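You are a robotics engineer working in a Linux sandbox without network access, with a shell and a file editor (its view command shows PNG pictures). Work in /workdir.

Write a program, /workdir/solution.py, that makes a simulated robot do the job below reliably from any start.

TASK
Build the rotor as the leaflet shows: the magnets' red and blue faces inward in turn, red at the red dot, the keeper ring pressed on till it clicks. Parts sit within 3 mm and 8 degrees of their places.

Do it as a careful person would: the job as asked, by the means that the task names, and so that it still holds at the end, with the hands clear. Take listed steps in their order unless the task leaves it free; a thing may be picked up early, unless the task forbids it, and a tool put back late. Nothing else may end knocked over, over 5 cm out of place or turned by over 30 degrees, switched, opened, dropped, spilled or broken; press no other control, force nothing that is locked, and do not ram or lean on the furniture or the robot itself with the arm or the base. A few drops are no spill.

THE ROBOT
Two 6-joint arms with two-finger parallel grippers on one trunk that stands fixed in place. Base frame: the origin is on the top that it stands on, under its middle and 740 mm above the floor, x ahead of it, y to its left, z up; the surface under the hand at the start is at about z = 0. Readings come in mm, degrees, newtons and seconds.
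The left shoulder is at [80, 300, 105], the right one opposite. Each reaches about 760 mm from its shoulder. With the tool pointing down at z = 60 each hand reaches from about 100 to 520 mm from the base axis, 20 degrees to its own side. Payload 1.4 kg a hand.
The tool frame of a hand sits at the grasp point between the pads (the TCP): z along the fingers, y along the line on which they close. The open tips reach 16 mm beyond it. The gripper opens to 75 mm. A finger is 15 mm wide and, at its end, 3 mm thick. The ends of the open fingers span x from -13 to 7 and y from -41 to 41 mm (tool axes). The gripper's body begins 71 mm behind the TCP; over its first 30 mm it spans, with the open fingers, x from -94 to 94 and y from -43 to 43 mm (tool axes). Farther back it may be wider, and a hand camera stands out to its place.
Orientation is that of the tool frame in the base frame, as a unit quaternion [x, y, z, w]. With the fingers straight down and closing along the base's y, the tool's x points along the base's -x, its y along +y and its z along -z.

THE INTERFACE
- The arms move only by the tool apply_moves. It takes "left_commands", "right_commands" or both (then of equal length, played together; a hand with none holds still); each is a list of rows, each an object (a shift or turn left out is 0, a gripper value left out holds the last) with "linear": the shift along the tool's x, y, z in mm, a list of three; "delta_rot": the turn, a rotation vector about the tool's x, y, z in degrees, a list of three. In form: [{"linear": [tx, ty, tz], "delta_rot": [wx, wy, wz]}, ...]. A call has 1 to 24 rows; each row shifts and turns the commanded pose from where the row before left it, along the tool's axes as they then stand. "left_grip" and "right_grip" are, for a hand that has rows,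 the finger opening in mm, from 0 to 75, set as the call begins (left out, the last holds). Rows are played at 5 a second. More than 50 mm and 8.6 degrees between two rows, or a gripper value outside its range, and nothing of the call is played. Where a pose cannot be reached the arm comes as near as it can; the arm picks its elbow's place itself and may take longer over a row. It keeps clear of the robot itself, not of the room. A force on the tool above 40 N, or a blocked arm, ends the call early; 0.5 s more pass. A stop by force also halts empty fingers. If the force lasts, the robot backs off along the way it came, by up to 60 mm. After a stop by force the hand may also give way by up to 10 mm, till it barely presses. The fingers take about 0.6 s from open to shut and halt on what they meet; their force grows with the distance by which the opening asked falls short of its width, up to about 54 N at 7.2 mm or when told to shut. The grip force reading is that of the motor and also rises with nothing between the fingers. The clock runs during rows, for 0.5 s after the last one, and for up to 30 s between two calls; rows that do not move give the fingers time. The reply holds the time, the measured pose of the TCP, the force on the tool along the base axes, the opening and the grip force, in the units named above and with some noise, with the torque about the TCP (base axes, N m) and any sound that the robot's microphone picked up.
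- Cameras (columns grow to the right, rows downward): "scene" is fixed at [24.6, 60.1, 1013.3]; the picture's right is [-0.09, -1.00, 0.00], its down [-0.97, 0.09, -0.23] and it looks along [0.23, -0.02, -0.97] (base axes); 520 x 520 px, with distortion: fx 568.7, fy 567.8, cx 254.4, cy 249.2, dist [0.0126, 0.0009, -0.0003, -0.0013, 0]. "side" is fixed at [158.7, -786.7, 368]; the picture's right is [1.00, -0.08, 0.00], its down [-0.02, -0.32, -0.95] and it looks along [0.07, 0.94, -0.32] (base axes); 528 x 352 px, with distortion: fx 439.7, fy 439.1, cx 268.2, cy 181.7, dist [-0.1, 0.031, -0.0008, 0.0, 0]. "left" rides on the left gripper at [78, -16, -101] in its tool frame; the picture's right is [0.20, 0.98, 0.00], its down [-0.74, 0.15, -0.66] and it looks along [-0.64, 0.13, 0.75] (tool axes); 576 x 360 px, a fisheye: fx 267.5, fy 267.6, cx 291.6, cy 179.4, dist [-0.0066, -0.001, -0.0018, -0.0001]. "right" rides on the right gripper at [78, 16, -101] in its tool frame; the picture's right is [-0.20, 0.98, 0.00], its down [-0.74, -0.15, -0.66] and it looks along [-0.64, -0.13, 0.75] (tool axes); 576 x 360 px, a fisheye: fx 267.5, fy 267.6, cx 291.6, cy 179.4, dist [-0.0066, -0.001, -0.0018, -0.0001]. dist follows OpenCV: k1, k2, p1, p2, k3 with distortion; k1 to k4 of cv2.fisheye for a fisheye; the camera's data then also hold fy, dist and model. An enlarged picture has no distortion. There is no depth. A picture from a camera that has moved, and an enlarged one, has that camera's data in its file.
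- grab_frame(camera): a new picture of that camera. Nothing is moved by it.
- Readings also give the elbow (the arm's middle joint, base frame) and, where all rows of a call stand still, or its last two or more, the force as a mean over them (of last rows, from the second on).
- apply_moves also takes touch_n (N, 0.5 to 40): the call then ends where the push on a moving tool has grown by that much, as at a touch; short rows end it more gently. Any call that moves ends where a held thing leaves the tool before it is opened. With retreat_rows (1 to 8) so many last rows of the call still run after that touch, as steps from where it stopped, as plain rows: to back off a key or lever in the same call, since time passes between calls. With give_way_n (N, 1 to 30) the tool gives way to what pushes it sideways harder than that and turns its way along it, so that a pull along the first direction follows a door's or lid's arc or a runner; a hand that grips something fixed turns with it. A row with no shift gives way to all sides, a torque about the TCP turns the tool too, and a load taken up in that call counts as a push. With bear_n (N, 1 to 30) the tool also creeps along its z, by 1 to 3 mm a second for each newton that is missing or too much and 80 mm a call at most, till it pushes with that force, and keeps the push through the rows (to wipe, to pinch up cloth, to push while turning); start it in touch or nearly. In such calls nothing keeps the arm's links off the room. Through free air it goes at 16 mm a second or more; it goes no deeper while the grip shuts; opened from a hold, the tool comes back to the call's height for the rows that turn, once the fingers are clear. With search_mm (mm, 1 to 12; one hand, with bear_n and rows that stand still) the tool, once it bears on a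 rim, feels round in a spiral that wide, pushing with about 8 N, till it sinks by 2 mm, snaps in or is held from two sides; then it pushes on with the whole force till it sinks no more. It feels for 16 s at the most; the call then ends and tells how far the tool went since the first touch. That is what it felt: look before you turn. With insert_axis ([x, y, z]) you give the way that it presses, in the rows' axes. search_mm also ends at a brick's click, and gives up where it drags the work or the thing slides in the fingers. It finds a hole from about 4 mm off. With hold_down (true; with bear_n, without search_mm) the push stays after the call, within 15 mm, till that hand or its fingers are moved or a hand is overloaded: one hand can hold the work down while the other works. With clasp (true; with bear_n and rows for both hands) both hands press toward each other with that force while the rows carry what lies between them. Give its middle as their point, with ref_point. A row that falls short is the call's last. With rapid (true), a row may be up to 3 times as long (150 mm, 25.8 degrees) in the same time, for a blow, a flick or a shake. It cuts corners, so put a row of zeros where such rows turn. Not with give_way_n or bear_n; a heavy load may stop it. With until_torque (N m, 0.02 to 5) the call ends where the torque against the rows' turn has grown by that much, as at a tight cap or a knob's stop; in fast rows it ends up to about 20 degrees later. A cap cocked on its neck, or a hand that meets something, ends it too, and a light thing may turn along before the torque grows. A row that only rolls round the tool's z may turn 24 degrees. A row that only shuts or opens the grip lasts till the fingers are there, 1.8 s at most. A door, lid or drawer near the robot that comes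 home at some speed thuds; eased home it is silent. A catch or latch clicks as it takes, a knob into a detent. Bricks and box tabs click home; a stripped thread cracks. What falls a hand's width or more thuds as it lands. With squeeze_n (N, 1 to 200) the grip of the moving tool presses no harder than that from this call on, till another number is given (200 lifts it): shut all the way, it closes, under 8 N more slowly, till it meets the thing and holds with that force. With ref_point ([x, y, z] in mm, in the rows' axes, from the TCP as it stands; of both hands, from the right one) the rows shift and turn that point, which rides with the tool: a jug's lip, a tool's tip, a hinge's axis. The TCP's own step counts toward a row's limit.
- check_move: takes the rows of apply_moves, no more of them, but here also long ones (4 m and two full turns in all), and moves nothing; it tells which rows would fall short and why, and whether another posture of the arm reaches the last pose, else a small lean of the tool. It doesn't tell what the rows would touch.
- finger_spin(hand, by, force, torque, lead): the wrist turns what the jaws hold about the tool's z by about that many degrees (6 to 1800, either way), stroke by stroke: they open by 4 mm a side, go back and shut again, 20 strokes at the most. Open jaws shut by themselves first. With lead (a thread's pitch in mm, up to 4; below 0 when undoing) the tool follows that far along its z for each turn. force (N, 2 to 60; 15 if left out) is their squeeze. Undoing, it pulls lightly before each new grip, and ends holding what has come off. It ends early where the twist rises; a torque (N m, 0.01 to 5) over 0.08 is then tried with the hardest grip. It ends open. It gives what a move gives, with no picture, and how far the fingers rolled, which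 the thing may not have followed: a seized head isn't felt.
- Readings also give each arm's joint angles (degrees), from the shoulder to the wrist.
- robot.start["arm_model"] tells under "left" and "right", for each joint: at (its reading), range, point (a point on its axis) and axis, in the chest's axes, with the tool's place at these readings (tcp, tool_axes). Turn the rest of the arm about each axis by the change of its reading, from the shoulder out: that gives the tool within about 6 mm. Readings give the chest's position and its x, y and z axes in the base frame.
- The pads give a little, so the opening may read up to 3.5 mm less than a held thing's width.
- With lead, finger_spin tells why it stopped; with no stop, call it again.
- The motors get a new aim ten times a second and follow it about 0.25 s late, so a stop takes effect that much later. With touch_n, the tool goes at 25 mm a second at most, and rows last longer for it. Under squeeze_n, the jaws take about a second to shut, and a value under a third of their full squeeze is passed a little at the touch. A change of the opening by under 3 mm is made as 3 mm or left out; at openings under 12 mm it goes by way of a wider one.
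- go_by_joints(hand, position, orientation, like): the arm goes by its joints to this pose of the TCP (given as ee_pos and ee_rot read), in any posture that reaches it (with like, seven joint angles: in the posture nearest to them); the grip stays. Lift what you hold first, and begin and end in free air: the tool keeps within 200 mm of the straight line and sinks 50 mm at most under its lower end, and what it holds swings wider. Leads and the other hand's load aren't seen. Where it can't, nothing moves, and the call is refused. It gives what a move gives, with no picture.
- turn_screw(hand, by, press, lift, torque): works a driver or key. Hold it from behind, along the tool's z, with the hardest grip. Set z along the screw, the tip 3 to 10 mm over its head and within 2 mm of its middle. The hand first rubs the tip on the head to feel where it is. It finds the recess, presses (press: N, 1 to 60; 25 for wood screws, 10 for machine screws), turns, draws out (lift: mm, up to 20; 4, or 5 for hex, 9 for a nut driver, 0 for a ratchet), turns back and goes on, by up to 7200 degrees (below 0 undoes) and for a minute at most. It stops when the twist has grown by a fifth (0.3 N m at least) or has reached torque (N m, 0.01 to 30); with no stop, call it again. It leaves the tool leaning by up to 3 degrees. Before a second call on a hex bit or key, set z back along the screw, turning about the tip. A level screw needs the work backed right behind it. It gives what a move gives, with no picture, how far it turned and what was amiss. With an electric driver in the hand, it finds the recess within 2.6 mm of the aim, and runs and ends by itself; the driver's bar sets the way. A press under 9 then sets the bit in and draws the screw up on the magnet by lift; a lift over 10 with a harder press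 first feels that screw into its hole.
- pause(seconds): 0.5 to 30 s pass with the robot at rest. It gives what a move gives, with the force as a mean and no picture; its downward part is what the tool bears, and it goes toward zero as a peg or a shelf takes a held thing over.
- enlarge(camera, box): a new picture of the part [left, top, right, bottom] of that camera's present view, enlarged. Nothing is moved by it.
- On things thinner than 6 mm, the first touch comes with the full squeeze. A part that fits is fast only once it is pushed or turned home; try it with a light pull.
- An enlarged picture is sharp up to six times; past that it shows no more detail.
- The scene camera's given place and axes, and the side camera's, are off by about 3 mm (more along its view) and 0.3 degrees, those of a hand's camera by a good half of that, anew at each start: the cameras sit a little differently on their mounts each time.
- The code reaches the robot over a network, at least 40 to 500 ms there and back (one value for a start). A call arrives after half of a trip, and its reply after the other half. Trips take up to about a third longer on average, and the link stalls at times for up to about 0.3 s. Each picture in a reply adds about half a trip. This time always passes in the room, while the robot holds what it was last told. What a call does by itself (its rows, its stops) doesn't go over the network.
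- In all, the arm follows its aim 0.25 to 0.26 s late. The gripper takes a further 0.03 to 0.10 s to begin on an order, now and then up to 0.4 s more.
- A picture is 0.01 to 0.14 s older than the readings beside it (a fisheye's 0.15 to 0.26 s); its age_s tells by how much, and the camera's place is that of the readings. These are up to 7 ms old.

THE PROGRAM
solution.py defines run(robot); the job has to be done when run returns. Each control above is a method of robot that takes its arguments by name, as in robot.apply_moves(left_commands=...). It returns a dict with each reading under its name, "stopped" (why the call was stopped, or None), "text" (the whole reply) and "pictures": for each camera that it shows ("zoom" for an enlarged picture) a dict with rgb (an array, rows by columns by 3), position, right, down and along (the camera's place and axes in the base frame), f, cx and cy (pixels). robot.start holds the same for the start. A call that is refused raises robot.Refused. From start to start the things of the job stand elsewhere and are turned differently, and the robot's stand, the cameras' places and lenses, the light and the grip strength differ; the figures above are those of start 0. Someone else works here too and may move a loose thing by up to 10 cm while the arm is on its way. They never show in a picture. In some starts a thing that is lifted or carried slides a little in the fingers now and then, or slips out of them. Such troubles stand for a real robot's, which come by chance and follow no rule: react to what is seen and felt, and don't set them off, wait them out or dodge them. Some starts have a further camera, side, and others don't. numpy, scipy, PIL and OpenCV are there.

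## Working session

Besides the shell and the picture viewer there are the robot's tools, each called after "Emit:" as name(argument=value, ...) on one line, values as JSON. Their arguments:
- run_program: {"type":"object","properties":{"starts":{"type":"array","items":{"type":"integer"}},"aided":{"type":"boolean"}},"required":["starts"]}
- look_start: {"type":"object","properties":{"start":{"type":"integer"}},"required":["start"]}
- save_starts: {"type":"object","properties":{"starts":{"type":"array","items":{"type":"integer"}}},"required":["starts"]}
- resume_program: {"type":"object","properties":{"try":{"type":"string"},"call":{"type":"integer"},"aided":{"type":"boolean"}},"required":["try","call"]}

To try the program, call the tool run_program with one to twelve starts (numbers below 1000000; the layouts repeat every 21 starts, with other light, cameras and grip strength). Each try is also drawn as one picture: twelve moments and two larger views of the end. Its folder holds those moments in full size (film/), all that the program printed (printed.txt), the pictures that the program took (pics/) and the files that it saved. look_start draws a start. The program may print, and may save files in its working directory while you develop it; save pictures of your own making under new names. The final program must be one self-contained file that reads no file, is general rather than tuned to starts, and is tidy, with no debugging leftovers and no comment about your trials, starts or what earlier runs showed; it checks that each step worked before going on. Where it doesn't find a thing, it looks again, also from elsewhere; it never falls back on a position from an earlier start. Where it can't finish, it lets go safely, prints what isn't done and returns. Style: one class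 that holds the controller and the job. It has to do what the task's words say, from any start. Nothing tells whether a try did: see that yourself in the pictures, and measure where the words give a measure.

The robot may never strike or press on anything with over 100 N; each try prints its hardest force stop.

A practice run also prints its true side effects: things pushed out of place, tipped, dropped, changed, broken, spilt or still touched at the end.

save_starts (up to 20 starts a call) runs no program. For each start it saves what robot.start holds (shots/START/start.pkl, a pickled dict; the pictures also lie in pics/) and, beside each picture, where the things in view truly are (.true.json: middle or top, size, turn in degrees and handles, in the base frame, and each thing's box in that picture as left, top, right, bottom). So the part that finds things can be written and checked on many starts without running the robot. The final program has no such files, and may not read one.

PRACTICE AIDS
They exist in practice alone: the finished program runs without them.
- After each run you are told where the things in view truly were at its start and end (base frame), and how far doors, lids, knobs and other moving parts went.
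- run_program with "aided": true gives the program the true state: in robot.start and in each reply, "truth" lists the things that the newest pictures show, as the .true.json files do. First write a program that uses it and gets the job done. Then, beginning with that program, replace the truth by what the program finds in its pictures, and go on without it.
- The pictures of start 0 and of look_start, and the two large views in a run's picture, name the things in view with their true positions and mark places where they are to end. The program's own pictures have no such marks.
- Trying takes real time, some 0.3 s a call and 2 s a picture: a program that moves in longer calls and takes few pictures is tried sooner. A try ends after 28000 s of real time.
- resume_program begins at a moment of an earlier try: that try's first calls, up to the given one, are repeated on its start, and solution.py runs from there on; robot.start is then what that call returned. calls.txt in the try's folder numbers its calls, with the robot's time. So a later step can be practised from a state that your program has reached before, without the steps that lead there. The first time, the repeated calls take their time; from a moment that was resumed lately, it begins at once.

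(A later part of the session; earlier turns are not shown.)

```bash
cd /workdir && cat dev/p3_motion.py
```

```text
class RotorBuilder:
    """The controller of both arms and the job."""

    def __init__(self, robot):
        self.robot = robot
        self.robot = Counted(robot)  #DBG
        if RESUME: return self.dbg_load()  #DBG
        self.lenses = robot.start['pictures']
        self.clicked = False
        self.plan = {}
        self.arms = {hand: self.make_arm(hand, robot.start) for hand in HANDS}
        self.note(robot.start)
        for arm in self.arms.values():
            arm.aim = arm.read
        self.jig = self.keeper = None
        self.racks = []
        self.ring_on = False
        self.filled = set()

    # ------------------------------------------------------------------ arms

    def make_arm(self, hand, start):
        model, chest = start['arm_model'][hand], np.array(start['chest position'])
        axes = np.array(model['axis'])[JOINTS]
        tool = frame(model['tcp'] + chest, Rotation.from_matrix(np.array(model['tool_axes']).T).as_matrix())
        read = frame(start[hand + '_ee_pos'], tool[:3, :3])
        return SimpleNamespace(
            name=hand, side=SIDE[hand], tool=tool, at=np.array(model['at'])[JOINTS],
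            limits=np.array(model['range'])[JOINTS], points=np.array(model['point'])[JOINTS] + chest,
            axes=axes / norm(axes, axis=1, keepdims=True),
            mount=inv(read) @ self.camera_frame(start['pictures'][hand]),
            mount_fix=np.eye(4),  # how the camera truly sits, as told by the fingers in its picture
            offset=np.zeros(6),  # true joint angles less the read ones
            offsets={},  # the same as last measured at each fixed part
            friction=FRICTION.copy(), lead=np.zeros(6),  # how far each joint trails, and which way it last went
            bias=np.zeros(6),  # what the aim needs beyond friction, as for a load
            load=None,  # where the held part was taken, and the tool's frame there
            parked=False, adrift=False)  # whether a stop has left the aim uncertain

    @staticmethod
    def forward(arm, q):
        """The tool's frame and the Jacobian at these joint angles."""
        T, axes, points = np.eye(4), [], []
        for axis, point, angle in zip(arm.axes, arm.points, q - arm.at):
            axes.append(T[:3, :3] @ axis)
            points.append(carry(T, point))
            R = rot(axis * angle)
            T = T @ frame(point - R @ point, R)
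        T = T @ arm.tool
        return T, np.c_[np.radians(np.cross(axes, T[:3, 3] - points)), axes].T

    def inverse(self, arm, target, q):
        q = np.array(q, float)
        for _ in range(40):
            T, J = self.forward(arm, q)
            error = np.r_[target[:3, 3] - T[:3, 3], rotvec(target[:3, :3] @ T[:3, :3].T)]
            if abs(error).max() < 1e-3:
                break
            step = np.linalg.lstsq(J, error, rcond=None)[0]
            q[:5] += step[:5] * min(1, 15 / (abs(step[:5]).max() + 1e-9))
            q[5] += step[5]
        q[5] = wrap(q[5])
        return q

    def margin(self, arm, target):
        """How far the joints stay from their ends with the tool at target."""
        q = self.inverse(arm, target, arm.at)
        if norm(self.forward(arm, q)[0][:3, 3] - target[:3, 3]) > 1:
            return -180.0
        q = q - arm.offset
        return min((q - arm.limits[:, 0]).min(), (arm.limits[:, 1] - q).min())

    def note(self, reply):
        self.reply = reply
        self.clicked |= any(sound in str(reply.get('heard')) for sound in ('snap', 'click'))
        for hand, arm in self.arms.items():
            arm.read = frame(reply[hand + '_ee_pos'], Rotation.from_quat(reply[hand + '_ee_rot']).as_matrix())
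            arm.q = self.inverse(arm, arm.read, np.array(reply[hand + '_joint angles'])[JOINTS])
            arm.width = reply[hand + '_gripper_width']

    def pose(self, arm):
        """Where the tool truly is, as far as known."""
        return self.forward(arm, arm.q + arm.offset)[0]

    def play(self, aims, grip=None, **options):
        """Sends the hands named in aims through those frames. False if the robot stopped them."""
        while aims:
            aims = {hand: self.shorten(self.arms[hand].aim, frames) for hand, frames in aims.items()}
            count, call, ends = min(24, max(map(len, aims.values()))), dict(options), {}
            for hand, frames in aims.items():
                way = [self.arms[hand].aim] + (frames + frames[-1:] * count)[:count]
                steps, ends[hand] = [inv(a) @ b for a, b in zip(way, way[1:])], way[-1]
                call[hand + '_commands'] = [
                    {'linear': step[:3, 3].tolist(), 'delta_rot': rotvec(step[:3, :3]).tolist()} for step in steps]
                if grip is not None:
                    call[hand + '_grip'] = float(grip)
            self.note(self.robot.apply_moves(**call))
            self.dbg_call(aims, grip)  #DBG
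            astray = self.reply['stopped'] or 'bear_n' in options or 'out of reach' in self.reply['text']
            for hand, end in ends.items():
                arm = self.arms[hand]
                arm.aim, arm.adrift = (arm.read, True) if astray else (end, arm.adrift)
            for arm in self.arms.values():
                if arm.load and arm.width < 1.5:
                    arm.load = None
                    raise Missed('a part slipped out of the fingers')
            if self.reply['stopped']:
                return False
            aims = {hand: frames[count:] for hand, frames in aims.items() if frames[count:]}
        return True

    def route(self, arm, target, step):
        """Aims that lead the tool straight to target, each ahead by the friction of the joints that move."""
        q0 = arm.q + arm.offset
        q1 = self.inverse(arm, target, q0)
        p0, p1 = self.pose(arm)[:3, 3], target[:3, 3]
        swing = abs(q1[5] - q0[5]) + abs(q1[0] - q0[0]) + norm(q1[1:4].sum() - q0[1:4].sum()) + abs(q1[4] - q0[4])
        count = int(np.ceil(max(norm(p1 - p0) / step, swing / 6.5, 1)))
        aims, q, arm.lead = [], q0, np.zeros(6)
        for share in np.arange(1, count + 1) / count:
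            R = self.forward(arm, q0 + (q1 - q0) * share)[0][:3, :3]
            ahead = self.inverse(arm, frame(p0 + (p1 - p0) * share, R), q)
            arm.lead = np.clip(arm.lead + (ahead - q) / 0.15, -1, 1)
            q = ahead
            aims.append(self.forward(arm, q - arm.offset + arm.bias + arm.lead * arm.friction)[0])
        return aims + aims[-1:]

    @staticmethod
    def shorten(before, aims):
        """Splits steps that are too long for one row."""
        result = []
        for T in aims:
            step = inv(before) @ T
            shift, swing = step[:3, 3], rotvec(step[:3, :3])
            count = int(max(norm(shift) / 48, norm(swing) / 8.3)) + 1
            result += [before @ frame(shift * k / count, rot(swing * k / count)) for k in range(1, count + 1)]
            before = T
        return result

    def move(self, arm, target, step=35.0, grip=None):
        return self.play({arm.name: self.route(arm, target, step)}, grip)

    def settle(self, arm, target, within=0.8, tries=5, step=10.0):
        """Moves in free air till the tool is that near target, learning how the joints trail."""
        for _ in range(tries):
            pose = self.pose(arm)
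            shift, swing = (pose - target)[:3, 3], rotvec((inv(pose) @ target)[:3, :3])
            if norm(shift * [1, 1, 0.5]) < within and norm(swing) < 2:
                break
            self.move(arm, target, step)
            short = np.clip(self.inverse(arm, target, arm.q) - arm.q - arm.offset, -1, 1)
            arm.bias = np.clip(arm.bias + 0.3 * short, -2.5, 2.5)
            arm.friction = np.clip(arm.friction + 0.2 * short * arm.lead, 0.4 * FRICTION, 1.8 * FRICTION)
            self.log('try', arm.name[0], _, (self.pose(arm) - target)[:3, 3], 'bias', arm.bias, 'fr', arm.friction * 10)  #DBG

    def set_grip(self, arm, width, rows=4, **options):
        self.play({arm.name: [arm.aim] * rows}, width, **options)
        return arm.width

    def rise(self, arm, height, step=10.0, grip=None):
        """Straight up till the fingertips are at that height."""
        target = at_height(self.pose(arm), height)
        for _ in range(4):
            if tip_height(self.pose(arm)) > height - 4:
                break
            self.move(arm, target, step, grip)
            if not arm.adrift:
                break
            arm.aim = arm.read
        self.regain_aim(arm)

    def regain_aim(self, arm):
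        """After a stop, in free air: gives the arm an aim that is known exactly."""
        if arm.adrift:
            aim = self.forward(arm, arm.q + arm.bias)[0]
            try:
                self.note(self.robot.go_by_joints(
                    hand=arm.name, position=aim[:3, 3].tolist(), like=self.reply[arm.name + '_joint angles'],
                    orientation=Rotation.from_matrix(aim[:3, :3]).as_quat().tolist()))
            except self.robot.Refused:
                return
            arm.aim, arm.adrift = aim, False

    def travel(self, arm, target, where=None, grip=None, alone=True):
        """Over the work to target; alone, the other arm makes way. where names the part it goes to."""
        if alone:
            self.park(self.arms[HANDS[arm.side > 0]])
        self.rise(arm, CLEAR)
        arm.offset, arm.parked = arm.offsets.get(where, arm.offset), False
        self.move(arm, target, 35.0, grip)
        self.regain_aim(arm)

    def park(self, *arms):
        """Takes the hands out to the sides, clear of the work and of the overhead view."""
        routes = {}
        for arm in (arm for arm in arms if not arm.parked):
            self.rise(arm, CLEAR)
            spot, arm.parked = np.array([250.0, arm.side * 520.0, 150.0]), True
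            routes[arm.name] = self.route(arm, frame(spot, down(arm.side * 45)), 42.0)
        self.play(routes)

    def look(self, arm, points=None, masked=True):
        """The hand camera's view with the gripper masked out; enlarged round the points if given."""
        to_true = self.pose(arm) @ arm.mount_fix @ inv(arm.read)
        if points is None:
            picture = self.robot.grab_frame(camera=arm.name)['pictures'][arm.name]
        else:
            lens = self.lenses[arm.name]
            box = self.box_round(lens, to_true @ arm.read @ arm.mount, points)
            picture = self.robot.enlarge(camera=arm.name, box=box)['pictures']['zoom']
        view = self.make_view(picture, to_true @ self.camera_frame(picture))
        for body in self.gripper_bodies(arm.width) if masked else ():
            self.cover(view, carry(self.pose(arm), body))
        self.dbg_look(arm, view)  #DBG
        return view

    def box_round(self, lens, pose, points):
        uv = self.project(lens, carry(inv(pose), points))
        height, width = lens['rgb'].shape[:2]
        middle, half = (uv.min(0) + uv.max(0)) / 2, max(np.ptp(uv, axis=0).max() / 2 + 8, 45)
        low = np.clip(middle - half, 0, [width - 40, height - 40])
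        high = np.clip(middle + half, low + 40, [width, height])
        return [int(v) for v in (*low, *high)]

    def look_down(self, points=None):
        """The overhead camera's view; enlarged round the points if given."""
        if points is None:
            picture = self.robot.grab_frame(camera='scene')['pictures']['scene']
        else:
            lens = self.lenses['scene']
            box = self.box_round(lens, self.camera_frame(lens), points)
            picture = self.robot.enlarge(camera='scene', box=box)['pictures']['zoom']
        view = self.make_view(picture, self.camera_frame(picture))
        self.dbg_look(None, view)  #DBG
        return view

    @staticmethod
    def gripper_bodies(width):
        """Convex bodies in the tool frame that hold the fingers and the gripper's front."""
        sections = [(6.2, -6.2, 16.3, 3.3), (6.5, -24, -4, 6.8), (7, -45, -28, 15), (10, -70, -56, 36)]
        bodies = [[(x, side * (width / 2 + y), z) for front, back, z, thick in pair
                   for x in (front, back) for y in (-0.4, thick)]
                  for side in (1, -1) for pair in zip(sections, sections[1:])]
        return bodies + [[(x, y + dy, z) for x in (-60, 14) for dy in (0, 22) for z in (-54, -90)]
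                         for y in range(-66, 66, 22)]

    def calibrate_camera(self, arm):
        """Finds how the hand's camera sits from the edges of the open fingers."""
        view = self.make_view(self.lenses[arm.name], arm.mount)
        seen, quality = self.fit(view, lambda eye: self.finger_edges(arm.width), np.eye(4),
                                 [3, 3, 3, 0.2, 0.2, 0.2], 6)
        if quality > 0.5:
            arm.mount_fix = inv(seen)

    def register(self, arm, where, place, seen):
        """Corrects the arm's joint offsets, given that the part at place was seen at seen."""
        true = place @ inv(seen) @ self.pose(arm)
        self.log('register', true[:3, 3] - self.pose(arm)[:3, 3], rotvec(true[:3, :3] @ self.pose(arm)[:3, :3].T))  #DBG
        arm.offset = arm.offsets[where] = self.inverse(arm, true, arm.q) - arm.q
```

```bash
cd /workdir && cat dev/p2_vision.py
```

```text
    # ------------------------------------------------------------------ pictures

    @staticmethod
    def camera_frame(picture):
        axes = np.array([picture['right'], picture['down'], picture['along']]).T
        return frame(picture['position'], Rotation.from_matrix(axes).as_matrix())

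    @staticmethod
    def project(lens, points):
        """Pixels of points given in the camera's frame."""
        x, y, z = np.moveaxis(points, -1, 0)
        if lens.get('model') == 'fisheye':
            r = np.hypot(x, y) + 1e-9
            angle = np.arctan2(r, z)
            scale = angle * np.polyval([*lens['dist'][::-1], 1], angle ** 2) / r
            a, b = x * scale, y * scale
        else:
            a, b = np.clip([x, y] / np.maximum(z, 1e-3), -4, 4)
            if lens.get('dist') is not None:
                k1, k2, p1, p2, k3 = lens['dist']
                r2 = a * a + b * b
                scale = np.polyval([k3, k2, k1, 1], r2)
                a, b = (a * scale + 2 * p1 * a * b + p2 * (r2 + 2 * a * a),
                        b * scale + 2 * p2 * a * b + p1 * (r2 + 2 * b * b))
        return np.stack([lens['cx'] + lens['f'] * a, lens['cy'] + lens.get('fy', lens['f']) * b], -1)

    @staticmethod
    def sample(image, pixels):
        """The image at the given pixels; zero outside it."""
        flat = pixels.reshape(-1, 2).astype(np.float32)
        padded = np.pad(flat, ((0, 1024 - len(flat) % 1024), (0, 0))).reshape(-1, 1024, 2)
        values = cv2.remap(image, padded, None, cv2.INTER_LINEAR).reshape((-1,) + image.shape[2:])
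        return values[:len(flat)].reshape(pixels.shape[:-1] + image.shape[2:])

    def make_view(self, picture, pose):
        """A picture with its camera's pose, its colour classes (-1 to 1) and a mask of usable pixels."""
        rgb = np.asarray(picture['rgb'], np.float32)
        r, g, b = np.moveaxis(cv2.GaussianBlur(rgb, (0, 0), 0.7), -1, 0)
        light = (r + g + b) / 3 + 10
        low, high = np.minimum(np.minimum(r, g), b), np.maximum(np.maximum(r, g), b)
        rg, gb = (r - g) / light, (g - b) / light
        green, yellow = (-rg - 0.2) / 0.1, np.minimum((gb - 0.36) / 0.07, (rg + 0.12) / 0.08)
        classes = np.dstack([
            green,
            np.minimum((low - 110) / 30, (0.3 - (high - low) / light) / 0.1),
            (np.minimum(rg, rg + gb) - 0.45) / 0.15,
            (np.minimum(-gb, -rg - gb) - 0.3) / 0.12,
            np.min([(rg - 0.02) / 0.05, (0.45 - rg) / 0.1, (gb - 0.08) / 0.06, (0.36 - gb) / 0.07], axis=0),
            yellow,
            np.maximum(green, yellow)])
        clear = np.zeros(rgb.shape[:2], np.float32)
        clear[4:-4, 4:-4] = 1
        return SimpleNamespace(lens=picture, rgb=rgb, classes=np.clip(classes, -1, 1), clear=clear, pose=pose)

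    def pixels(self, view, points):
        return self.project(view.lens, carry(inv(view.pose), points))

    def cover(self, view, points):
        """Masks out the convex body with these corners."""
        outline = cv2.convexHull(np.round(self.pixels(view, points)).astype(np.int32))
        cv2.fillConvexPoly(view.clear, outline, 0)

    def match(self, view, template, around, reach, yaws=(0,), step=2.0):
        """Slides a colour template over the table. Gives the best score and that frame."""
        points, weights = template
        n = int(reach / step)
        pad = int(np.hypot(*points[:, :2].T).max() / step) + 2
        axis = np.arange(-n - pad, n + pad + 1) * step
        layers = {}
        for z in np.unique(points[:, 2]):
            plane = np.stack(np.meshgrid(around[0] + axis, around[1] + axis, [z], indexing='ij'), -1)[:, :, 0]
            uv = self.pixels(view, plane)
            clear = self.sample(view.clear, uv)
            layers[z] = clear, [clear * self.sample(c.copy(), uv) for c in np.moveaxis(view.classes, -1, 0)]
        best = (-np.inf, None)
        for yaw in yaws:
            total, seen = np.zeros((2, 2 * n + 1, 2 * n + 1), np.float32)
            cells = np.round(points @ turn(yaw).T / step).astype(int) + pad
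            for (i, j, _), z, weight in zip(cells, points[:, 2], weights):
                window = np.s_[i:i + 2 * n + 1, j:j + 2 * n + 1]
                for k in np.flatnonzero(weight):
                    total += np.float32(weight[k]) * layers[z][1][k][window]
                seen += np.float32(abs(weight).sum()) * layers[z][0][window]
            score = total / np.maximum(seen, 0.55 * abs(weights).sum())
            i, j = np.unravel_index(score.argmax(), score.shape)
            if score[i, j] > best[0]:
                best = (score[i, j], frame([around[0] + (i - n) * step, around[1] + (j - n) * step, 0], turn(yaw)))
        return best

    def search(self, view, edges, place, shifts, width=0.35):
        """Of place moved by each of the shifts, the frame at which the edges show most plainly, and a score up to 1."""
        inside, outside = (self.pixels(view, carry(place, edges[:, :3] + side * edges[:, 6:9]) + shifts[:, None])
                           for side in (-width, width))
        change = np.sum((self.sample(view.rgb, outside) - self.sample(view.rgb, inside)) * edges[:, 9:], -1)
        clear = self.sample(view.clear, inside)
        score = (np.clip(change / 50, 0, 1) * clear).sum(1) / np.maximum(clear.sum(1), 0.5 * len(edges) + 0.01)
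        return score.max(), shifted(place, shifts[score.argmax()])

    def find_edges(self, view, local, edges, reach):
        """Seeks each model edge across itself, within reach pixels. local: the model in the camera's frame."""
        uv, along, out = (self.project(view.lens, carry(local, edges[:, :3] + 0.3 * shift))
                          for shift in (0, edges[:, 3:6], edges[:, 6:9]))
        along = (along - uv) / (norm(along - uv, axis=1, keepdims=True) + 1e-9)
        across = along[:, ::-1] * [-1, 1]
        across *= np.where(np.sum(across * (out - uv), 1) < 0, -1, 1)[:, None]
        steps = np.arange(-reach - 2, reach + 2.1, 0.5)
        scan = uv[:, None] + across[:, None] * steps[:, None]
        profile = np.mean([self.sample(view.rgb, scan + k * along[:, None]) for k in (-1, 0, 1)], axis=0)
        slope = 2 * gaussian_filter1d(np.einsum('nsc,nc->ns', profile, edges[:, 9:]), 1.6, order=1, mode='nearest')
        before, here, after, steps = slope[:, :-2], slope[:, 1:-1], slope[:, 2:], steps[1:-1]
        peak = (here >= before) & (here > after) & (here > 3) & (abs(steps) <= reach)
        peak &= self.sample(view.clear, scan[:, 1:-1]) > 0.5
        best = np.where(peak, here * np.exp(-(steps / reach) ** 2), 0).argmax(1)
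        at = np.arange(len(uv)), best
        fine = 0.25 * (before[at] - after[at]) / np.minimum(before[at] - 2 * here[at] + after[at], -1e-6)
        seen = self.sample(view.clear, uv) > 0.5
        return uv + across * (steps[best] + fine)[:, None], across, seen, seen & peak[at]

    def fit(self, view, model, place, sigma, reach, start=None, pivot=None):
        """Fits a part's edges. place is its expected frame, sigma how far it may be from that along
        and about its own axes (turning about pivot), reach how far the search begins (mm).
        Gives its frame as the view sees it and the share of its visible edges that were found."""
        pivot = frame(np.zeros(3) if pivot is None else carry(inv(place), pivot), np.eye(3))
        base, back, sigma = inv(view.pose) @ place @ pivot, inv(pivot), np.asarray(sigma, float)

        def local(x):
            return base @ frame(x[:3], rot(x[3:])) @ back

        def misses(x):
            return np.sum((self.project(view.lens, carry(local(x), points)) - found) * across, 1)

        begin = back @ inv(place) @ (place if start is None else start) @ pivot
        x = np.r_[begin[:3, 3], rotvec(begin[:3, :3])]
        widest = reach * view.lens['f'] / norm(local(x)[:3, 3])
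        for scan in np.geomspace(max(widest, 3), 2, 7):
            edges = model(inv(local(x))[:3, 3])
            found, across, seen, hit = self.find_edges(view, local(x), edges, scan)
            points, found, across = edges[hit, :3], found[hit], across[hit]
            spread = max(0.6, scan / 3.5)
            for _ in range(3):
                miss = misses(x)
                J = np.array([misses(x + 1e-3 * d) - miss for d in np.eye(6)]).T * 1e3
                weight = 0.1 / (spread ** 2 + miss ** 2)
                x -= np.linalg.solve(J.T @ (J * weight[:, None]) + np.diag(sigma ** -2),
                                     J.T @ (weight * miss) + x / sigma ** 2)
        quality = np.sum(abs(misses(x)) < 1.2) / max(seen.sum(), 0.25 * len(edges), 1)
        self.dbg_fit(view, local(x), edges, seen, hit, misses(x), x, quality)  #DBG
        return view.pose @ local(x), quality

    def seek(self, view, model, guesses, shifts, sigma, also=()):
        """Fits a part from the most promising of many guesses at its frame. Gives the best frame and its quality."""
        found = [self.search(view, model(carry(inv(guess), view.pose[:3, 3]))[::3], guess, shifts, 2.2)
                 for guess in guesses]
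        starts = [*also] + [start for _, start in sorted(found, key=first)[-6:]]
        fits = [self.fit(view, model, start, sigma, 5) for start in starts]
        self.log('seek', *[x for s, q in sorted(fits, key=itemgetter(1))[-2:] for x in (q, s[:3, 3], s[2, :3] * 100)])  #DBG
        return max(fits, key=itemgetter(1))

    # ------------------------------------------------------------------ models of the parts

    @staticmethod
    def circle(radius, z, count):
        angles = np.linspace(0, 2 * np.pi, count, endpoint=False)
        return np.c_[radius * np.cos(angles), radius * np.sin(angles), np.full(count, z)]

    @staticmethod
    def line_edge(middle, half, out, colour, step=2.0):
        """Edge rows (point, tangent, outward, colour change) from middle - half to middle + half."""
        half = np.asarray(half, float)
        spots = np.linspace(-1, 1, max(2, int(2 * norm(half) / step) + 1))[:, None]
        return np.c_[middle + spots * half, np.tile(np.r_[half / norm(half), out, colour], (len(spots), 1))]

    def round_edge(self, radius, z, sense, colour, step=2.5):
        """Edge rows of a circle whose outward is away from its axis (sense 1) or toward it (-1)."""
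        points = self.circle(radius, z, int(2 * np.pi * radius / step))
        radial = points * [1, 1, 0] / radius
        return np.c_[points, np.cross(UP, radial), sense * radial, np.tile(colour, (len(points), 1))]

    def slab_edges(self, half, foot, top, eye, colour):
        """The outline of a slab on the table."""
        edges = []
        for k in range(4):
            out, along = turn(90 * k).T[:2]
            middle = out * half[k % 2] + UP * (foot if eye @ out > half[k % 2] else top)
            edges.append(self.line_edge(middle, along * (half[1 - k % 2] - 3), out, colour, 3.0))
        return np.vstack(edges)

    @staticmethod
    def radius_at(points, eye, z):
        """How far from the axis the sight lines to these points pass the height z."""
        share = (z - points[:, 2]) / (eye[2] - points[:, 2])
        return norm((points + (eye - points) * share[:, None])[:, :2], axis=1)

    def finger_edges(self, width):
        """The outline of the dark fingers in the tool frame."""
        edges = []
        for side in (1, -1):
            for start, end, out in (((5.5, 0, 16), (-5.5, 0, 16), (0, -1, 1)), ((-5.5, 0, 16), (-22.7, 0, -4), (0, -1, 0)),
                                    ((5.8, 2.8, 15), (5.85, 7.4, -11.2), (0, 1, 0)),
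                                    ((5.85, 7.4, -11.2), (6.2, 14, -28), (0, 1, 0)),
                                    ((5.5, 0.3, 16), (5.5, 2.2, 16), (1, 0, 1))):
                start, end, out = np.add([start, end, out], [[0, width / 2, 0]] * 2 + [[0, 0, 0]]) * [1, side, 1]
                half = (end - start) * 0.38
                edges.append(self.line_edge((start + end) / 2, half, out, -TO_DARK, min(1.5, norm(half) / 2.1)))
        return np.vstack(edges)

    def jig_edges(self, eye):
        hub = [self.round_edge(DOT_R, HUB_TOP, 1, 0.7 * TO_GREEN, 1.2) + np.r_[DOT_AT, np.zeros(11)]]
        for k in range(POLES):
            out, along = turn(36 * k).T[:2]
            top, shoulder = out * HUB_TOP_R + UP * HUB_TOP, out * HUB_R + UP * HUB_SHOULDER
            chamfer = np.cross(shoulder - eye, top - eye) @ along / norm(top - eye)
            if not 0 < chamfer < 1.8:
                hub.append(self.line_edge(top, along * 10, out, TO_DARK))
            if chamfer > 0 and eye @ out < HUB_R - 5 and k not in self.filled:
                hub.append(self.line_edge(shoulder, along * 9, out, TO_DARK))
        hub, plate = np.vstack(hub), self.slab_edges((PLATE_HALF, PLATE_HALF), 1.5, PLATE_TOP - 1, eye, TO_GREEN)
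        if self.ring_on:
            hub = hub[self.radius_at(hub[:, :3], eye, RING_TOP + 3) < (43 if self.filled else 50)]
            plate = plate[self.radius_at(plate[:, :3], eye, RING_TOP + 3) > KEEPER_OUT + 1]
        return np.vstack([hub, plate])

    def magnet_edges(self, eye, creases=False):
        """The outline of a magnet and the line where its two colours meet."""
        edges = []
        for a in range(3):
            b, c = (a + 1) % 3, (a + 2) % 3
            for sb, sc in ((1, 1), (1, -1), (-1, 1), (-1, -1)):
                faces = [sb * np.eye(3)[b], sc * np.eye(3)[c]]
                corner = sum(faces) * MAGNET_HALF
                shown = [(eye - corner) @ face > 0 for face in faces]
                out = np.cross(np.eye(3)[a], corner - eye)
                if creases and a == 0 and all(shown):
                    edges.append(self.line_edge(corner, [1.8, 0, 0], out * np.sign(out[2] * sc) / norm(out), 2 * TO_DARK, 0.5))
                if shown[0] == shown[1]:
                    continue
                out *= np.sign(out @ corner) / norm(out)
                if a == 0:
                    edges += [self.line_edge(corner + [x, 0, 0], [0.6, 0, 0], out, colour, 0.4)
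                              for x, colour in ((1.3, TO_GREEN), (-1.3, OFF_BLUE))]
                else:
                    edges.append(self.line_edge(corner, np.eye(3)[a] * (MAGNET_HALF[a] - 1.5), out,
                                                TO_GREEN if corner[0] > 0 else OFF_BLUE))
        for a, b in ((1, 2), (2, 1)):
            if abs(eye[a]) > MAGNET_HALF[a]:
                edges.append(self.line_edge(np.eye(3)[a] * np.sign(eye[a]) * MAGNET_HALF[a],
                                            np.eye(3)[b] * (MAGNET_HALF[b] - 1.5), [1, 0, 0], BLUE_TO_RED))
        return np.vstack(edges)

    def placed_edges(self, model, place, eye):
        """A model's edges when it stands at the frame place."""
        edges, R = model(carry(inv(place), eye)), place[:3, :3]
        return np.c_[carry(place, edges[:, :3]), edges[:, 3:6] @ R.T, edges[:, 6:9] @ R.T, edges[:, 9:]]

    def rack_edges(self, rack, eye):
        edges = [self.slab_edges(RACK_HALF, 0, RACK_THICK, eye, TO_GREEN)]
        for slot, red in rack.magnets.items():
            magnet = self.placed_edges(self.magnet_edges, self.slot_frame(slot, red), eye)
            edges.append(magnet[magnet[:, 2] > SLOT_Z + 6])
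        return np.vstack(edges)

    @staticmethod
    def slot_frame(slot, red):
        """A magnet's frame in its rack; red is the sign of the rack's x that its red face looks to."""
        return frame([0, slot, SLOT_Z], turn(0 if red > 0 else 180))

    def ring_edges(self, eye):
        """The steel ring: the edges where grey steel meets the table or its mirror image."""
        rim_in = self.round_edge(RING_IN + 0.4, RING_HEIGHT, -1, TO_GREEN)
        rim_out = self.round_edge(RING_OUT - 0.2, RING_HEIGHT, 1, TO_GREEN)
        flange = self.round_edge(RING_FLANGE, FLANGE_HEIGHT / 2, 1, TO_GREEN)
        rim_out = rim_out[self.radius_at(rim_out[:, :3], eye, FLANGE_HEIGHT) > RING_FLANGE + 1]
        flange = flange[self.radius_at(flange[:, :3], eye, RING_HEIGHT) > RING_OUT + 1.5]
        return np.vstack([rim_in, rim_out, flange])

    def steel_edges(self, eye):
        """The steel ring before any ground: the edges of its light rim and flange."""
        flange = self.round_edge(RING_FLANGE, FLANGE_HEIGHT - 1, 1, OFF_STEEL)
        return np.vstack([self.round_edge(RING_IN + 0.4, RING_HEIGHT, -1, OFF_STEEL),
                          self.round_edge(RING_OUT - 0.2, RING_HEIGHT, 1, OFF_STEEL),
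                          flange[self.radius_at(flange[:, :3], eye, RING_HEIGHT) > RING_OUT + 1.5]])

    def keeper_edges(self, eye):
        """The keeper's outline, outside and in."""
        edges = []
        for radius, sense, low in ((KEEPER_OUT, 1, 0.0), (KEEPER_IN, -1, KEEPER_HEIGHT - 4)):
            edge = self.round_edge(radius, KEEPER_HEIGHT, sense, OFF_YELLOW)
            edge[np.sum((eye - edge[:, :3]) * edge[:, 6:9], 1) > 0, 2] = low
            edges.append(edge)
        return np.vstack(edges)

    def template(self, name):
        """Points of a part and of its surround, each with the colour classes expected there."""
        ring = self.circle
        if name == 'jig':
            square = ring(1, 0, 40) / abs(ring(1, 0, 40)).max(1, keepdims=True)
            parts = [(ring(28, HUB_TOP, 20), WHITE), (ring(37, HUB_TOP, 40), WHITE),
                     (ring(3.5, HUB_TOP, 16) + [DOT_AT, 0, 0], RED), (ring(66, PLATE_TOP, 40), -(GREEN + WHITE) / 2),
                     (square * 75 + UP * PLATE_TOP, -GREEN), (square * 86, GREEN)]
        elif name == 'rack':
            def row(x):
                return np.c_[np.full(28, x), np.linspace(-108, 108, 28), np.full(28, 2.0)]
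            end = np.c_[np.linspace(-16, 16, 12), np.zeros(12), np.full(12, 2.0)]
            parts = [(row(x), WOOD - GREEN) for x in (-17, -13, 13, 17)] + [(row(x), GREEN) for x in (-24, 24)]
            parts += [(end + [0, y, 0], 2 * GREEN) for y in (-121, -116, 116, 121)]
            parts += [(end + [0, y, 0], WOOD - GREEN) for y in (-109, 109)]
        elif name == 'ring':
            parts = [(ring(54, RING_HEIGHT, 72), -2 * GROUND), (ring(60, FLANGE_HEIGHT, 48), -GROUND),
                     (ring(22, 0, 24), GROUND), (ring(45, RING_HEIGHT, 36), GROUND), (ring(72, FLANGE_HEIGHT, 48), GROUND)]
        else:
            parts = [(ring(r, KEEPER_HEIGHT, 48), YELLOW) for r in (48, 53, 58)]
            parts += [(ring(r, KEEPER_HEIGHT / 2, 48), -YELLOW) for r in (38, 68)]
        return (np.vstack([points for points, _ in parts]),
                np.vstack([np.tile(weight, (len(points), 1)) for points, weight in parts]))
```

```bash
cd /workdir && cat dev/p5_dbg.py dev/x6.py dev/build.py; ls runs/025_start0 runs/025_start0/pics | head -40; grep -n -i "stray\|MISSED" runs/025_start0/log.txt | cut -c1-220
```

```text
    # DEBUG
    npic = 0
    looks = []

    def log(self, *a):
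        np.set_printoptions(suppress=True, precision=1, linewidth=200)
        with open('log.txt', 'a') as f:
            print('[%5.0f p%d]' % (self.reply['time_s'], self.npic), *[('%.2f' % x if isinstance(x, (float, np.floating)) else x) for x in a], file=f)

    def dbg_call(self, aims, grip):
        self.ncall = getattr(self, 'ncall', 0) + 1
        std = ('ee_pos', 'ee_rot', 'wrist_force', 'moment', 'gripper_', 'joint angles', 'elbow', 'chest', 'time_s', 'joints allow', 'mean force', 'stopped', 'stops so far')
        extra = ['!!' + l for l in self.reply['text'].split('\n') if l and not any(k in l.split(':')[0] for k in std)]
        for h in aims:
            a = self.arms[h]; T = self.pose(a)
            self.log('  mv', h[0], len(aims[h]), 'tip', carry(T, TIP), 'tilt', rotvec(T[:3, :3] @ down(heading(-T[:, 0])).T)[:2], 'yaw %.1f' % heading(-T[:, 0]), 'w', a.width, 'F', self.reply[h + '_wrist_force'], self.reply['stopped'] or '', *extra)

    def dbg_look(self, arm, view):
        self.npic += 1
        self.looks.append(dict(n=self.npic, hand=arm and arm.name, lens={k: v for k, v in view.lens.items() if k != 'rgb'}, pose=view.pose, tool=arm and self.pose(arm), width=arm and arm.width,
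                               shift=arm and arm.mount_fix, jig=self.jig, racks=pickle.dumps(self.racks), filled=set(self.filled), ring_on=self.ring_on, fits=[], time=self.reply['time_s']))
        pickle.dump(self.looks[:-1] if self.npic % 5 else self.looks, open('looks.pkl', 'wb'))

    def dbg_fit(self, view, local, edges, seen, hit, miss, x, quality):
        im = view.rgb.astype(np.uint8)[:, :, ::-1]; s = 2 if view.lens.get('model') else 1.5
        im = cv2.resize(im, None, fx=s, fy=s, interpolation=cv2.INTER_CUBIC)
        m = cv2.resize(view.clear, im.shape[1::-1], interpolation=cv2.INTER_NEAREST).astype(np.uint8)
        cv2.drawContours(im, cv2.findContours(m, cv2.RETR_LIST, cv2.CHAIN_APPROX_NONE)[0], -1, (128, 128, 128), 1)
        st = seen.astype(int); st[np.flatnonzero(hit)[abs(miss) < 1.2]] = 2
        for u, k in zip(self.project(view.lens, carry(local, edges[:, :3])), st):
            if abs(u).max() < 3000:
                cv2.circle(im, tuple(int(v) for v in np.round((u + .5) * s - .5)), 1, [(255, 160, 0), (255, 0, 255), (0, 255, 255)][k], -1)
        n = len(self.looks[-1]['fits']) if self.looks else 0
        if self.looks: self.looks[-1]['fits'].append((local, x, quality))
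        cv2.imwrite('fit_%03d_%d.jpg' % (self.npic, n), im, [cv2.IMWRITE_JPEG_QUALITY, 88])
        self.log('fit', x, 'q', quality, 'n', int(seen.sum()))

    def dbg_truth(self, what, near, r=70):
        if 'truth' not in self.reply: return
        t = self.robot.grab_frame(camera='scene').get('truth') or []; self.npic += 1
        for x in t:
            if norm(np.array(x['centre'][:2]) - near[:2]) < r:
                self.log('   TRUTH', what, x['name'][:7], x['centre'], 'yaw', x.get('yaw'), 'tilt', x.get('tilt'), x.get('foot_top_z'))

    drops = {}

    def dbg_drop(self, arm, part, target):
        name = getattr(part, 'name', part)
        if self.drops.get(name):
            share = self.drops[name].pop(0)
            if share is None: return
            aims = self.route(arm, at_height(target, CLEAR), 20)
            k = max(1, int(round(share * (len(aims) - 1))))
            self.log('DROP', name, share)
            self.play({arm.name: aims[:k]})
            arm.load = None
            self.play({arm.name: (aims[k:] + aims[-1:] * 3)[:3]}, arm.width + 8)
            raise Missed('dropped on purpose')

    def dbg_side(self, points):
        lens = self.lenses.get('side')
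        if lens:
            self.robot.enlarge(camera='side', box=self.box_round(lens, self.camera_frame(lens), points)); self.npic += 1

    def dbg_save(self, name):
        d = {k: v for k, v in self.__dict__.items() if k not in ('robot',)}
        d['lenses'] = {k: dict(v, rgb=np.zeros(v['rgb'].shape[:2], bool)) for k, v in self.lenses.items()}
        d['reply'] = {k: v for k, v in self.reply.items() if k not in ('pictures', 'truth')}
        pickle.dump(d, open('state_%s_%d.pkl' % (name, self.robot.n), 'wb'))
        self.log('STATE', name, self.robot.n)

    def dbg_load(self):
        import base64, zlib
        self.__dict__.update(pickle.loads(zlib.decompress(base64.b64decode(RESUME)))); self.npic = 0


class Counted:
    def __init__(self, robot):
        self.r, self.n, self.start, self.Refused = robot, 0, robot.start, robot.Refused

    def __getattr__(self, name):
        def call(**k):
            self.n += 1
            return getattr(self.r, name)(**k)
        return call

RESUME = None

    def run(self):
        import random
        random.seed(int(self.reply['left_ee_pos'][0] * 1000 + self.reply['right_ee_pos'][1] * 77))
        try:
            if not RESUME:
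                for arm in self.arms.values():
                    self.calibrate_camera(arm)
                self.persist(self.find_jig)
                for side in (1, -1):
                    self.persist(self.find_rack, side)
                for hand in ('right', 'left'):
                    self.meet_jig(self.arms[hand])
                self.persist(self.mount, RING)
                self.ring_on = True
                self.persist(self.plan_magnets)
            for pocket in ORDER[:4]:
                if pocket in self.filled: continue
                arm, grip, rack, slot = self.plan[pocket]
                self.drops = {'magnet': [random.uniform(0.05, 1.0)] if slot in rack.magnets else []}
                self.persist(self.fit_magnet, pocket)
                self.log('DONE', pocket)
            print('Fitted.')
        except Missed as reason:
            print('Not done:', reason, self.filled)
        self.park(*self.arms.values())
import sys,re
final='final' in sys.argv
job=[a for a in sys.argv[1:] if a.endswith('.py')] or ['dev/p4_job.py']
if 'dev/p4_job.py' not in job and 'only' not in sys.argv: job=['dev/p4_job.py']+job
parts=['dev/p1_head.py','dev/p3_motion.py','dev/p2_vision.py']+job+([] if final else ['dev/p5_dbg.py'])
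s=''.join(open(p).read() for p in parts)+'\ndef run(robot):\n    RotorBuilder(robot).run()\n'
for a in sys.argv[1:]:
    if a.endswith('.pkl'):
        import base64,zlib
        s=s.replace('RESUME = None','RESUME = %r'%base64.b64encode(zlib.compress(open(a,'rb').read())))
if final: s=''.join(l for l in s.splitlines(True) if '#DBG' not in l)
open('solution.py','w').write(s); compile(s,'solution.py','exec')
runs/025_start0:
calls.txt
film
film.png
fit_000_0.jpg
fit_002_0.jpg
fit_004_0.jpg
fit_006_0.jpg
fit_007_0.jpg
fit_008_0.jpg
fit_010_0.jpg
fit_012_0.jpg
fit_013_0.jpg
fit_013_1.jpg
fit_014_0.jpg
fit_014_1.jpg
fit_015_0.jpg
fit_015_1.jpg
fit_016_0.jpg
fit_016_1.jpg
fit_017_0.jpg
fit_017_1.jpg
fit_019_0.jpg
fit_019_1.jpg
fit_020_0.jpg
fit_021_0.jpg
fit_022_0.jpg
fit_023_0.jpg
fit_024_0.jpg
fit_025_0.jpg
fit_028_0.jpg
fit_028_1.jpg
fit_028_2.jpg
fit_028_3.jpg
fit_028_4.jpg
fit_028_5.jpg
fit_030_0.jpg
fit_032_0.jpg
fit_032_1.jpg
fit_032_2.jpg
121:[  106 p21] MISSED dropped on purpose
122:[  106 p21] STATE missed 55
140:[  125 p27] stray 0.97 [274.  147.3   0. ]
149:[  130 p29]    TRUTH stray rotor m [268.0, 144.0, 5.0] yaw 96.00 tilt 80 [0.0, 11.0]
150:[  130 p29] STRAY at [273.1 144.9   5.4] [100.   -0.   -0.1] w 24.00 tool [273.1 144.9   0.9] 5.83 0.00 put [360.  145.3  -2. ] 90.00 0.00
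169:[  171 p31] stray 0.96 [362.  145.3   0. ]
178:[  176 p33]    TRUTH stray rotor m [357.0, 142.0, 3.0] yaw 180.00 tilt 90 [0.0, 5.0]
179:[  176 p33] STRAY at [360.6 145.    1.6] [100.   0.  -0.] w 24.00 tool [360.6 153.    0.5] 89.86 38.00 put [325.1 181.3  20. ] -0.00 52.00
202:[  226 p35] stray 0.51 [334.  179.3   0. ]
211:[  230 p37]    TRUTH stray rotor m [328.0, 177.0, 15.0] yaw 89.00 tilt 180 [0.0, 30.0]
212:[  230 p37] STRAY at [332.5 179.8  14.6] [ -0.  -0. 100.] w 5.00 tool [332.5 179.8  23.1] -91.09 0.00 put
269:[  288 p47] MISSED dropped on purpose
270:[  288 p47] STATE missed 143
288:[  304 p53] stray 0.38 [294.  139.3   0. ]
297:[  310 p55]    TRUTH stray rotor m [289.0, 136.0, 12.0] yaw 32.00 tilt 90 [0.0, 24.0]
298:[  310 p55] STRAY at [293.3 135.1  11.7] [ -0. 100.   0.] w 5.00 tool [293.3 135.1  14.7] -57.84 0.00 put [391.5 257.8  13.6] 45.00 25.00
314:[  347 p57] stray 0.96 [386.  263.3   0. ]
323:[  351 p59]    TRUTH stray rotor m [381.0, 262.0, 3.0] yaw 135.00 tilt 90 [0.0, 5.0]
324:[  351 p59] STRAY at [383.8 265.5   1.3] [100.   0.  -0.] w 24.00 tool [378.2 259.8   0.2] -135.07 38.00 put [433.1 253.3  20. ] 0.00 52.00
344:[  399 p61] stray 0.66 [444.  253.3   0. ]
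369:[  417 p65]    TRUTH stray rotor m [436.0, 250.0, 15.0] yaw -91.00 tilt 0 [0.0, 30.0]
370:[  417 p65] STRAY at [438.7 250.2  13.7] [ -0.  -0. 100.] w 5.00 tool [438.7 250.2  22.2] -90.93 0.00 put
434:[  482 p77] MISSED dropped on purpose
435:[  482 p77] STATE missed 234
454:[  501 p83] stray 0.97 [258.  139.3   0. ]
463:[  507 p85]    TRUTH stray rotor m [254.0, 136.0, 6.0] yaw 11.00 tilt 76 [0.0, 12.0]
464:[  507 p85] STRAY at [258.9 135.5   5.1] [ 97.    0.5 -24.5] w 24.00 tool [257.  145.5   2.3] -79.09 0.00 put [360.  181.3   3.3] 90.07 0.00
482:[  550 p87] stray 0.95 [362.  193.3   0. ]
491:[  555 p89]    TRUTH stray rotor m [357.0, 192.0, 3.0] yaw 180.00 tilt 90 [0.0, 5.0]
492:[  555 p89] STRAY at [360.7 195.1   2. ] [100.   0.  -0.] w 24.00 tool [360.7 203.1   0.9] 89.62 38.00 put [325.1 217.3  20. ] -0.00 52.00
521:[  610 p91] stray 0.48 [336.  215.3   0. ]
530:[  614 p93] STRAY at [332.3 215.5  14.3] [ -0.  -0. 100.] w 5.00 tool [332.3 215.5  22.8] -91.35 0.00 put
592:[  690 p103] MISSED dropped on purpose
593:[  690 p103] STATE missed 329
612:[  712 p109] stray 0.26 [ 290.  -126.7    0. ]
621:[  717 p111] STRAY at [ 291.8 -125.3   10.3] [  0. 100.  -0.] w 5.00 tool [ 291.8 -125.3   13.3] 2.35 0.00 put [ 317.7 -286.7   13.6] 90.00 25.00
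641:[  758 p113] stray 0.96 [ 300.  -284.7    0. ]
650:[  762 p115] STRAY at [ 306.2 -285.8   -0.2] [100.   0.   0.] w 24.00 tool [ 306.3 -293.8   -1.4] -89.56 38.00 put [ 360.8 -321.9   20. ] 45.00 52.00
670:[  806 p117] stray 0.03 [ 364.  -330.7    0. ]
671:[  806 p117] MISSED a fallen magnet is not seen
672:[  806 p117] STATE missed 380
691:[  830 p123] stray 0.03 [ 364.  -330.7    0. ]
692:[  830 p123] MISSED a fallen magnet is not seen
693:[  830 p123] STATE missed 393
712:[  854 p129] stray 0.03 [ 364.  -330.7    0. ]
713:[  854 p129] MISSED a fallen magnet is not seen
714:[  854 p129] STATE missed 406
733:[  878 p135] stray 0.03 [ 364.  -330.7    0. ]
734:[  878 p135] MISSED a fallen magnet is not seen
735:[  878 p135] STATE missed 419
754:[  902 p141] stray 0.03 [ 364.  -330.7    0. ]
755:[  902 p141] MISSED a fallen magnet is not seen
756:[  902 p141] STATE missed 432
```

```bash
cd /workdir && ls runs/025_start0/pics | sed -n 100,125p; ls runs/025_start0/pics | wc -l; sed -n 636,692p runs/025_start0/log.txt | cut -c1-200
```

```text
161_left.png
164_left.json
164_left.png
175_left.json
175_left.png
176_zoom.json
176_zoom.png
179_left.json
179_left.png
180_zoom.json
180_zoom.png
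182_scene.json
182_scene.png
183_scene.json
183_scene.png
185_zoom.json
185_zoom.png
186_scene.json
186_scene.png
189_zoom.json
189_zoom.png
200_scene.json
200_scene.png
202_zoom.json
202_zoom.png
203_scene.json
290
[  746 p112]   mv r 6 tip [ 317.1 -286.6   12.6] tilt [  0.  -24.6] yaw 89.9 w 3.90 F [0.0, 1.1, 1.4] 
[  748 p112]   mv r 4 tip [ 317.1 -286.6   12.7] tilt [  0.  -24.6] yaw 90.0 w 21.00 F [-0.7, 1.0, 1.0] 
[  750 p112]   mv r 7 tip [ 317.  -288.    73.1] tilt [  0.1 -25. ] yaw 89.9 w 21.00 F [0.0, 1.4, -1.0] 
[  756 p112]   mv r 27 tip [ 254.4 -502.4  129.7] tilt [-1.4 -0.7] yaw -34.7 w 21.00 F [-1.3, 2.3, -0.5] 
[  758 p112]   mv r 3 tip [ 249.  -519.7  134.1] tilt [0.3 0.2] yaw -45.0 w 21.00 F [-1.3, 2.1, -1.8] 
[  758 p113] stray 0.96 [ 300.  -284.7    0. ]
[  762 p113]   mv r 10 tip [ 299.8 -283.2   71.8] tilt [0.4 0.1] yaw 3.6 w 75.00 F [-1.0, -0.6, 0.3] 
[  762 p114] fit [ 0.1  0.  -0.9 -4.1  0.1  4.1] q 0.39 n 87
[  762 p114] fit [ 0.4 -1.  -0.2  4.1  0.3 10.6] q 0.32 n 87
[  762 p114] fit [ 1.5 -2.  -0.2 -1.3  2.4 18.5] q 0.57 n 76
[  762 p114] fit [-0.6 -0.2  1.2  0.4  0.8 -3.8] q 0.39 n 87
[  762 p114] fit [-0.8 -1.  -1.1  0.4  0.8  0.4] q 0.48 n 87
[  762 p114] fit [-2.7 -0.2  1.1  0.4  1.  -1.9] q 1.00 n 76
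[  762 p114] seek 0.57 [ 302.4 -284.5    8.2] [98.5 16.4  4.7] 1.00 [ 306.2 -285.8   -0.2] [99.9  3.3  1.7]
[  762 p115] STRAY at [ 306.2 -285.8   -0.2] [100.   0.   0.] w 24.00 tool [ 306.3 -293.8   -1.4] -89.56 38.00 put [ 360.8 -321.9   20. ] 45.00 52.00
[  771 p115]   mv r 23 tip [ 306.4 -293.9   74.1] tilt [38.   0.5] yaw -89.5 w 37.80 F [0.8, -0.4, 0.9] 
[  774 p115]   mv r 7 tip [ 306.3 -293.9   18.4] tilt [37.9  0.4] yaw -89.5 w 37.80 F [-0.3, 0.5, 1.3] 
[  774 p115] try r 0 [ 0.  -0.1  0.8] bias [-0.1 -0.3  0.2 -0.3 -0.  -0.1] fr [2.4 7.2 5.8 7.2 5.6 3.7]
[  774 p116] fit [-0.7  0.8 -1.5  0.4  1.5 -2. ] q 0.71 n 87
[  774 p116] seek 0.71 [ 305.4 -284.3   -0.9] [99.9  3.6  2.6]
[  776 p116]   mv r 2 tip [ 305.7 -292.    16. ] tilt [37.9  0.3] yaw -89.4 w 37.80 F [2.1, -1.2, -0.7] 
[  776 p116] try r 0 [ 0.2  0.3 -0.9] bias [-0.1 -0.3  0.2 -0.2 -0.  -0.1] fr [2.2 7.2 5.5 6.5 5.6 3.6]
[  778 p116]   mv r 6 tip [ 304.9 -292.9    3.6] tilt [38.1  0.4] yaw -89.8 w 37.80 F [0.5, 0.3, 6.3] 
[  780 p116]   mv r 6 tip [ 301.9 -292.     2.7] tilt [38.2  0.9] yaw -90.5 w 22.80 F [-0.9, -1.7, 5.7] 
[  783 p116]   mv r 12 tip [ 302.1 -292.    75.5] tilt [38.   0.6] yaw -90.1 w 22.80 F [-0.3, 0.3, -1.2] 
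[  789 p116]   mv r 29 tip [ 352.6 -318.7   75.9] tilt [ 32.9 -35.2] yaw 15.3 w 22.80 F [0.5, -1.8, -0.9] 
[  791 p116]   mv r 5 tip [ 360.5 -323.8   77.1] tilt [ 36.3 -36.9] yaw 44.9 w 22.80 F [2.0, -1.5, 0.6] 
[  793 p116]   mv r 6 tip [ 360.  -322.    33.3] tilt [ 36.8 -36.5] yaw 45.2 w 22.80 F [-1.1, 1.2, 1.0] 
[  793 p116] try r 0 [-0.7 -0.1 -0.6] bias [-0.1 -0.3  0.2 -0.3 -0.1 -0. ] fr [2.2 7.  5.6 7.2 5.8 3. ]
[  795 p116]   mv r 6 tip [ 360.7 -323.1   20.7] tilt [ 36.5 -37. ] yaw 44.5 w 22.80 F [-0.9, 0.7, 3.4] 
[  797 p116]   mv r 4 tip [ 360.8 -322.9   20.1] tilt [ 36.6 -37. ] yaw 44.7 w 39.60 F [0.4, -0.1, 1.5] 
[  800 p116]   mv r 7 tip [ 359.3 -323.7   76.6] tilt [ 36.5 -37.1] yaw 44.8 w 39.60 F [-0.2, 0.4, -1.9] 
[  805 p116]   mv r 25 tip [ 248.8 -519.7  134.2] tilt [0.2 0.2] yaw -45.3 w 39.60 F [-2.4, 2.7, -2.5] 
[  806 p116]   mv r 1 tip [ 249.2 -519.8  134.2] tilt [0.2 0.2] yaw -45.3 w 39.60 F [-1.4, 2.0, -2.0] 
[  806 p117] stray 0.03 [ 364.  -330.7    0. ]
[  806 p117] MISSED a fallen magnet is not seen
[  806 p117] STATE missed 380
[  813 p117]   mv r 28 tip [280.7 -55.6  78.4] tilt [0.2 0.7] yaw 106.7 w 29.70 F [-2.2, -2.5, -1.9] 
[  815 p117]   mv r 4 tip [285.4   3.4  72.7] tilt [0.5 0.5] yaw 125.7 w 29.70 F [-1.6, -2.3, -1.3] 
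[  816 p117]   mv r 2 tip [285.4   3.4  72.7] tilt [0.5 0.5] yaw 125.7 w 29.70 F [-0.5, -2.2, 0.0] 
[  816 p118] fit [-0.4  0.6  0.1  0.1 -0.   0.1] q 0.98 n 214
[  816 p118] register [ 0.4 -0.6 -0.1] [-0.1  0.  -0.1]
[  816 p119] fit [0. 0. 0. 0. 0. 0.] q 0.00 n 34
[  816 p119] pocket 6 0.02 0.00 [ 0.  -0.9 -0. ]
[  816 p119] NOT SEATED
[  819 p119]   mv r 4 tip [286.3   1.3  95.2] tilt [0.4 0.7] yaw 125.4 w 29.70 F [-0.7, -1.0, -1.9] 
[  821 p119]   mv r 2 tip [286.4   1.7  98.1] tilt [0.4 0.6] yaw 125.4 w 49.80 F [-1.1, -2.2, -1.0] 
[  821 p120] fit [ 1.1 -1.  -0.3 -0.1 -0.  -0.2] q 0.97 n 235
[  821 p120] register [-1.1  1.   0.3] [0.1 0.  0.2]
[  821 p121] fit [0. 0. 0. 0. 0. 0.] q 0.00 n 34
[  821 p121] pocket 6 0.02 0.00 [ 0.3 -1.5 -0. ]
[  821 p121] NOT SEATED
[  828 p121]   mv r 28 tip [ 250.9 -464.6  129.9] tilt [-0.2  0.7] yaw -26.3 w 49.80 F [-3.2, 3.2, -2.5] 
[  830 p121]   mv r 4 tip [ 246.8 -521.8  133.3] tilt [-0.3  0.6] yaw -45.2 w 49.80 F [-1.8, 4.3, -3.4] 
[  830 p122] find keeper 1.00 [ 368. -204.    0.]
[  830 p123] stray 0.03 [ 364.  -330.7    0. ]
[  830 p123] MISSED a fallen magnet is not seen
```

```bash
cd /workdir && ls runs/025_start0/pics/*scene.png | tail -16; python3 - <<'E'
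import cv2,glob
fs=sorted(glob.glob('runs/025_start0/pics/*scene.png'))
print(len(fs))
f=[x for x in fs if int(x.split('/')[-1][:3])>=378][0]
print(f)
im=cv2.imread(f)
big=cv2.resize(im,None,fx=1.6,fy=1.6,interpolation=cv2.INTER_CUBIC)
crop=cv2.resize(im[140:260,400:520],(832,832),interpolation=cv2.INTER_NEAREST)
import numpy as np
cv2.imwrite('dev/m.png',np.hstack([big,crop]))
E
```

```text
runs/025_start0/pics/325_scene.png
runs/025_start0/pics/328_scene.png
runs/025_start0/pics/379_scene.png
runs/025_start0/pics/380_scene.png
runs/025_start0/pics/383_scene.png
runs/025_start0/pics/399_scene.png
runs/025_start0/pics/402_scene.png
runs/025_start0/pics/419_scene.png
runs/025_start0/pics/431_scene.png
runs/025_start0/pics/432_scene.png
runs/025_start0/pics/444_scene.png
runs/025_start0/pics/445_scene.png
runs/025_start0/pics/457_scene.png
runs/025_start0/pics/458_scene.png
runs/025_start0/pics/470_scene.png
runs/025_start0/pics/471_scene.png
42
runs/025_start0/pics/379_scene.png
```

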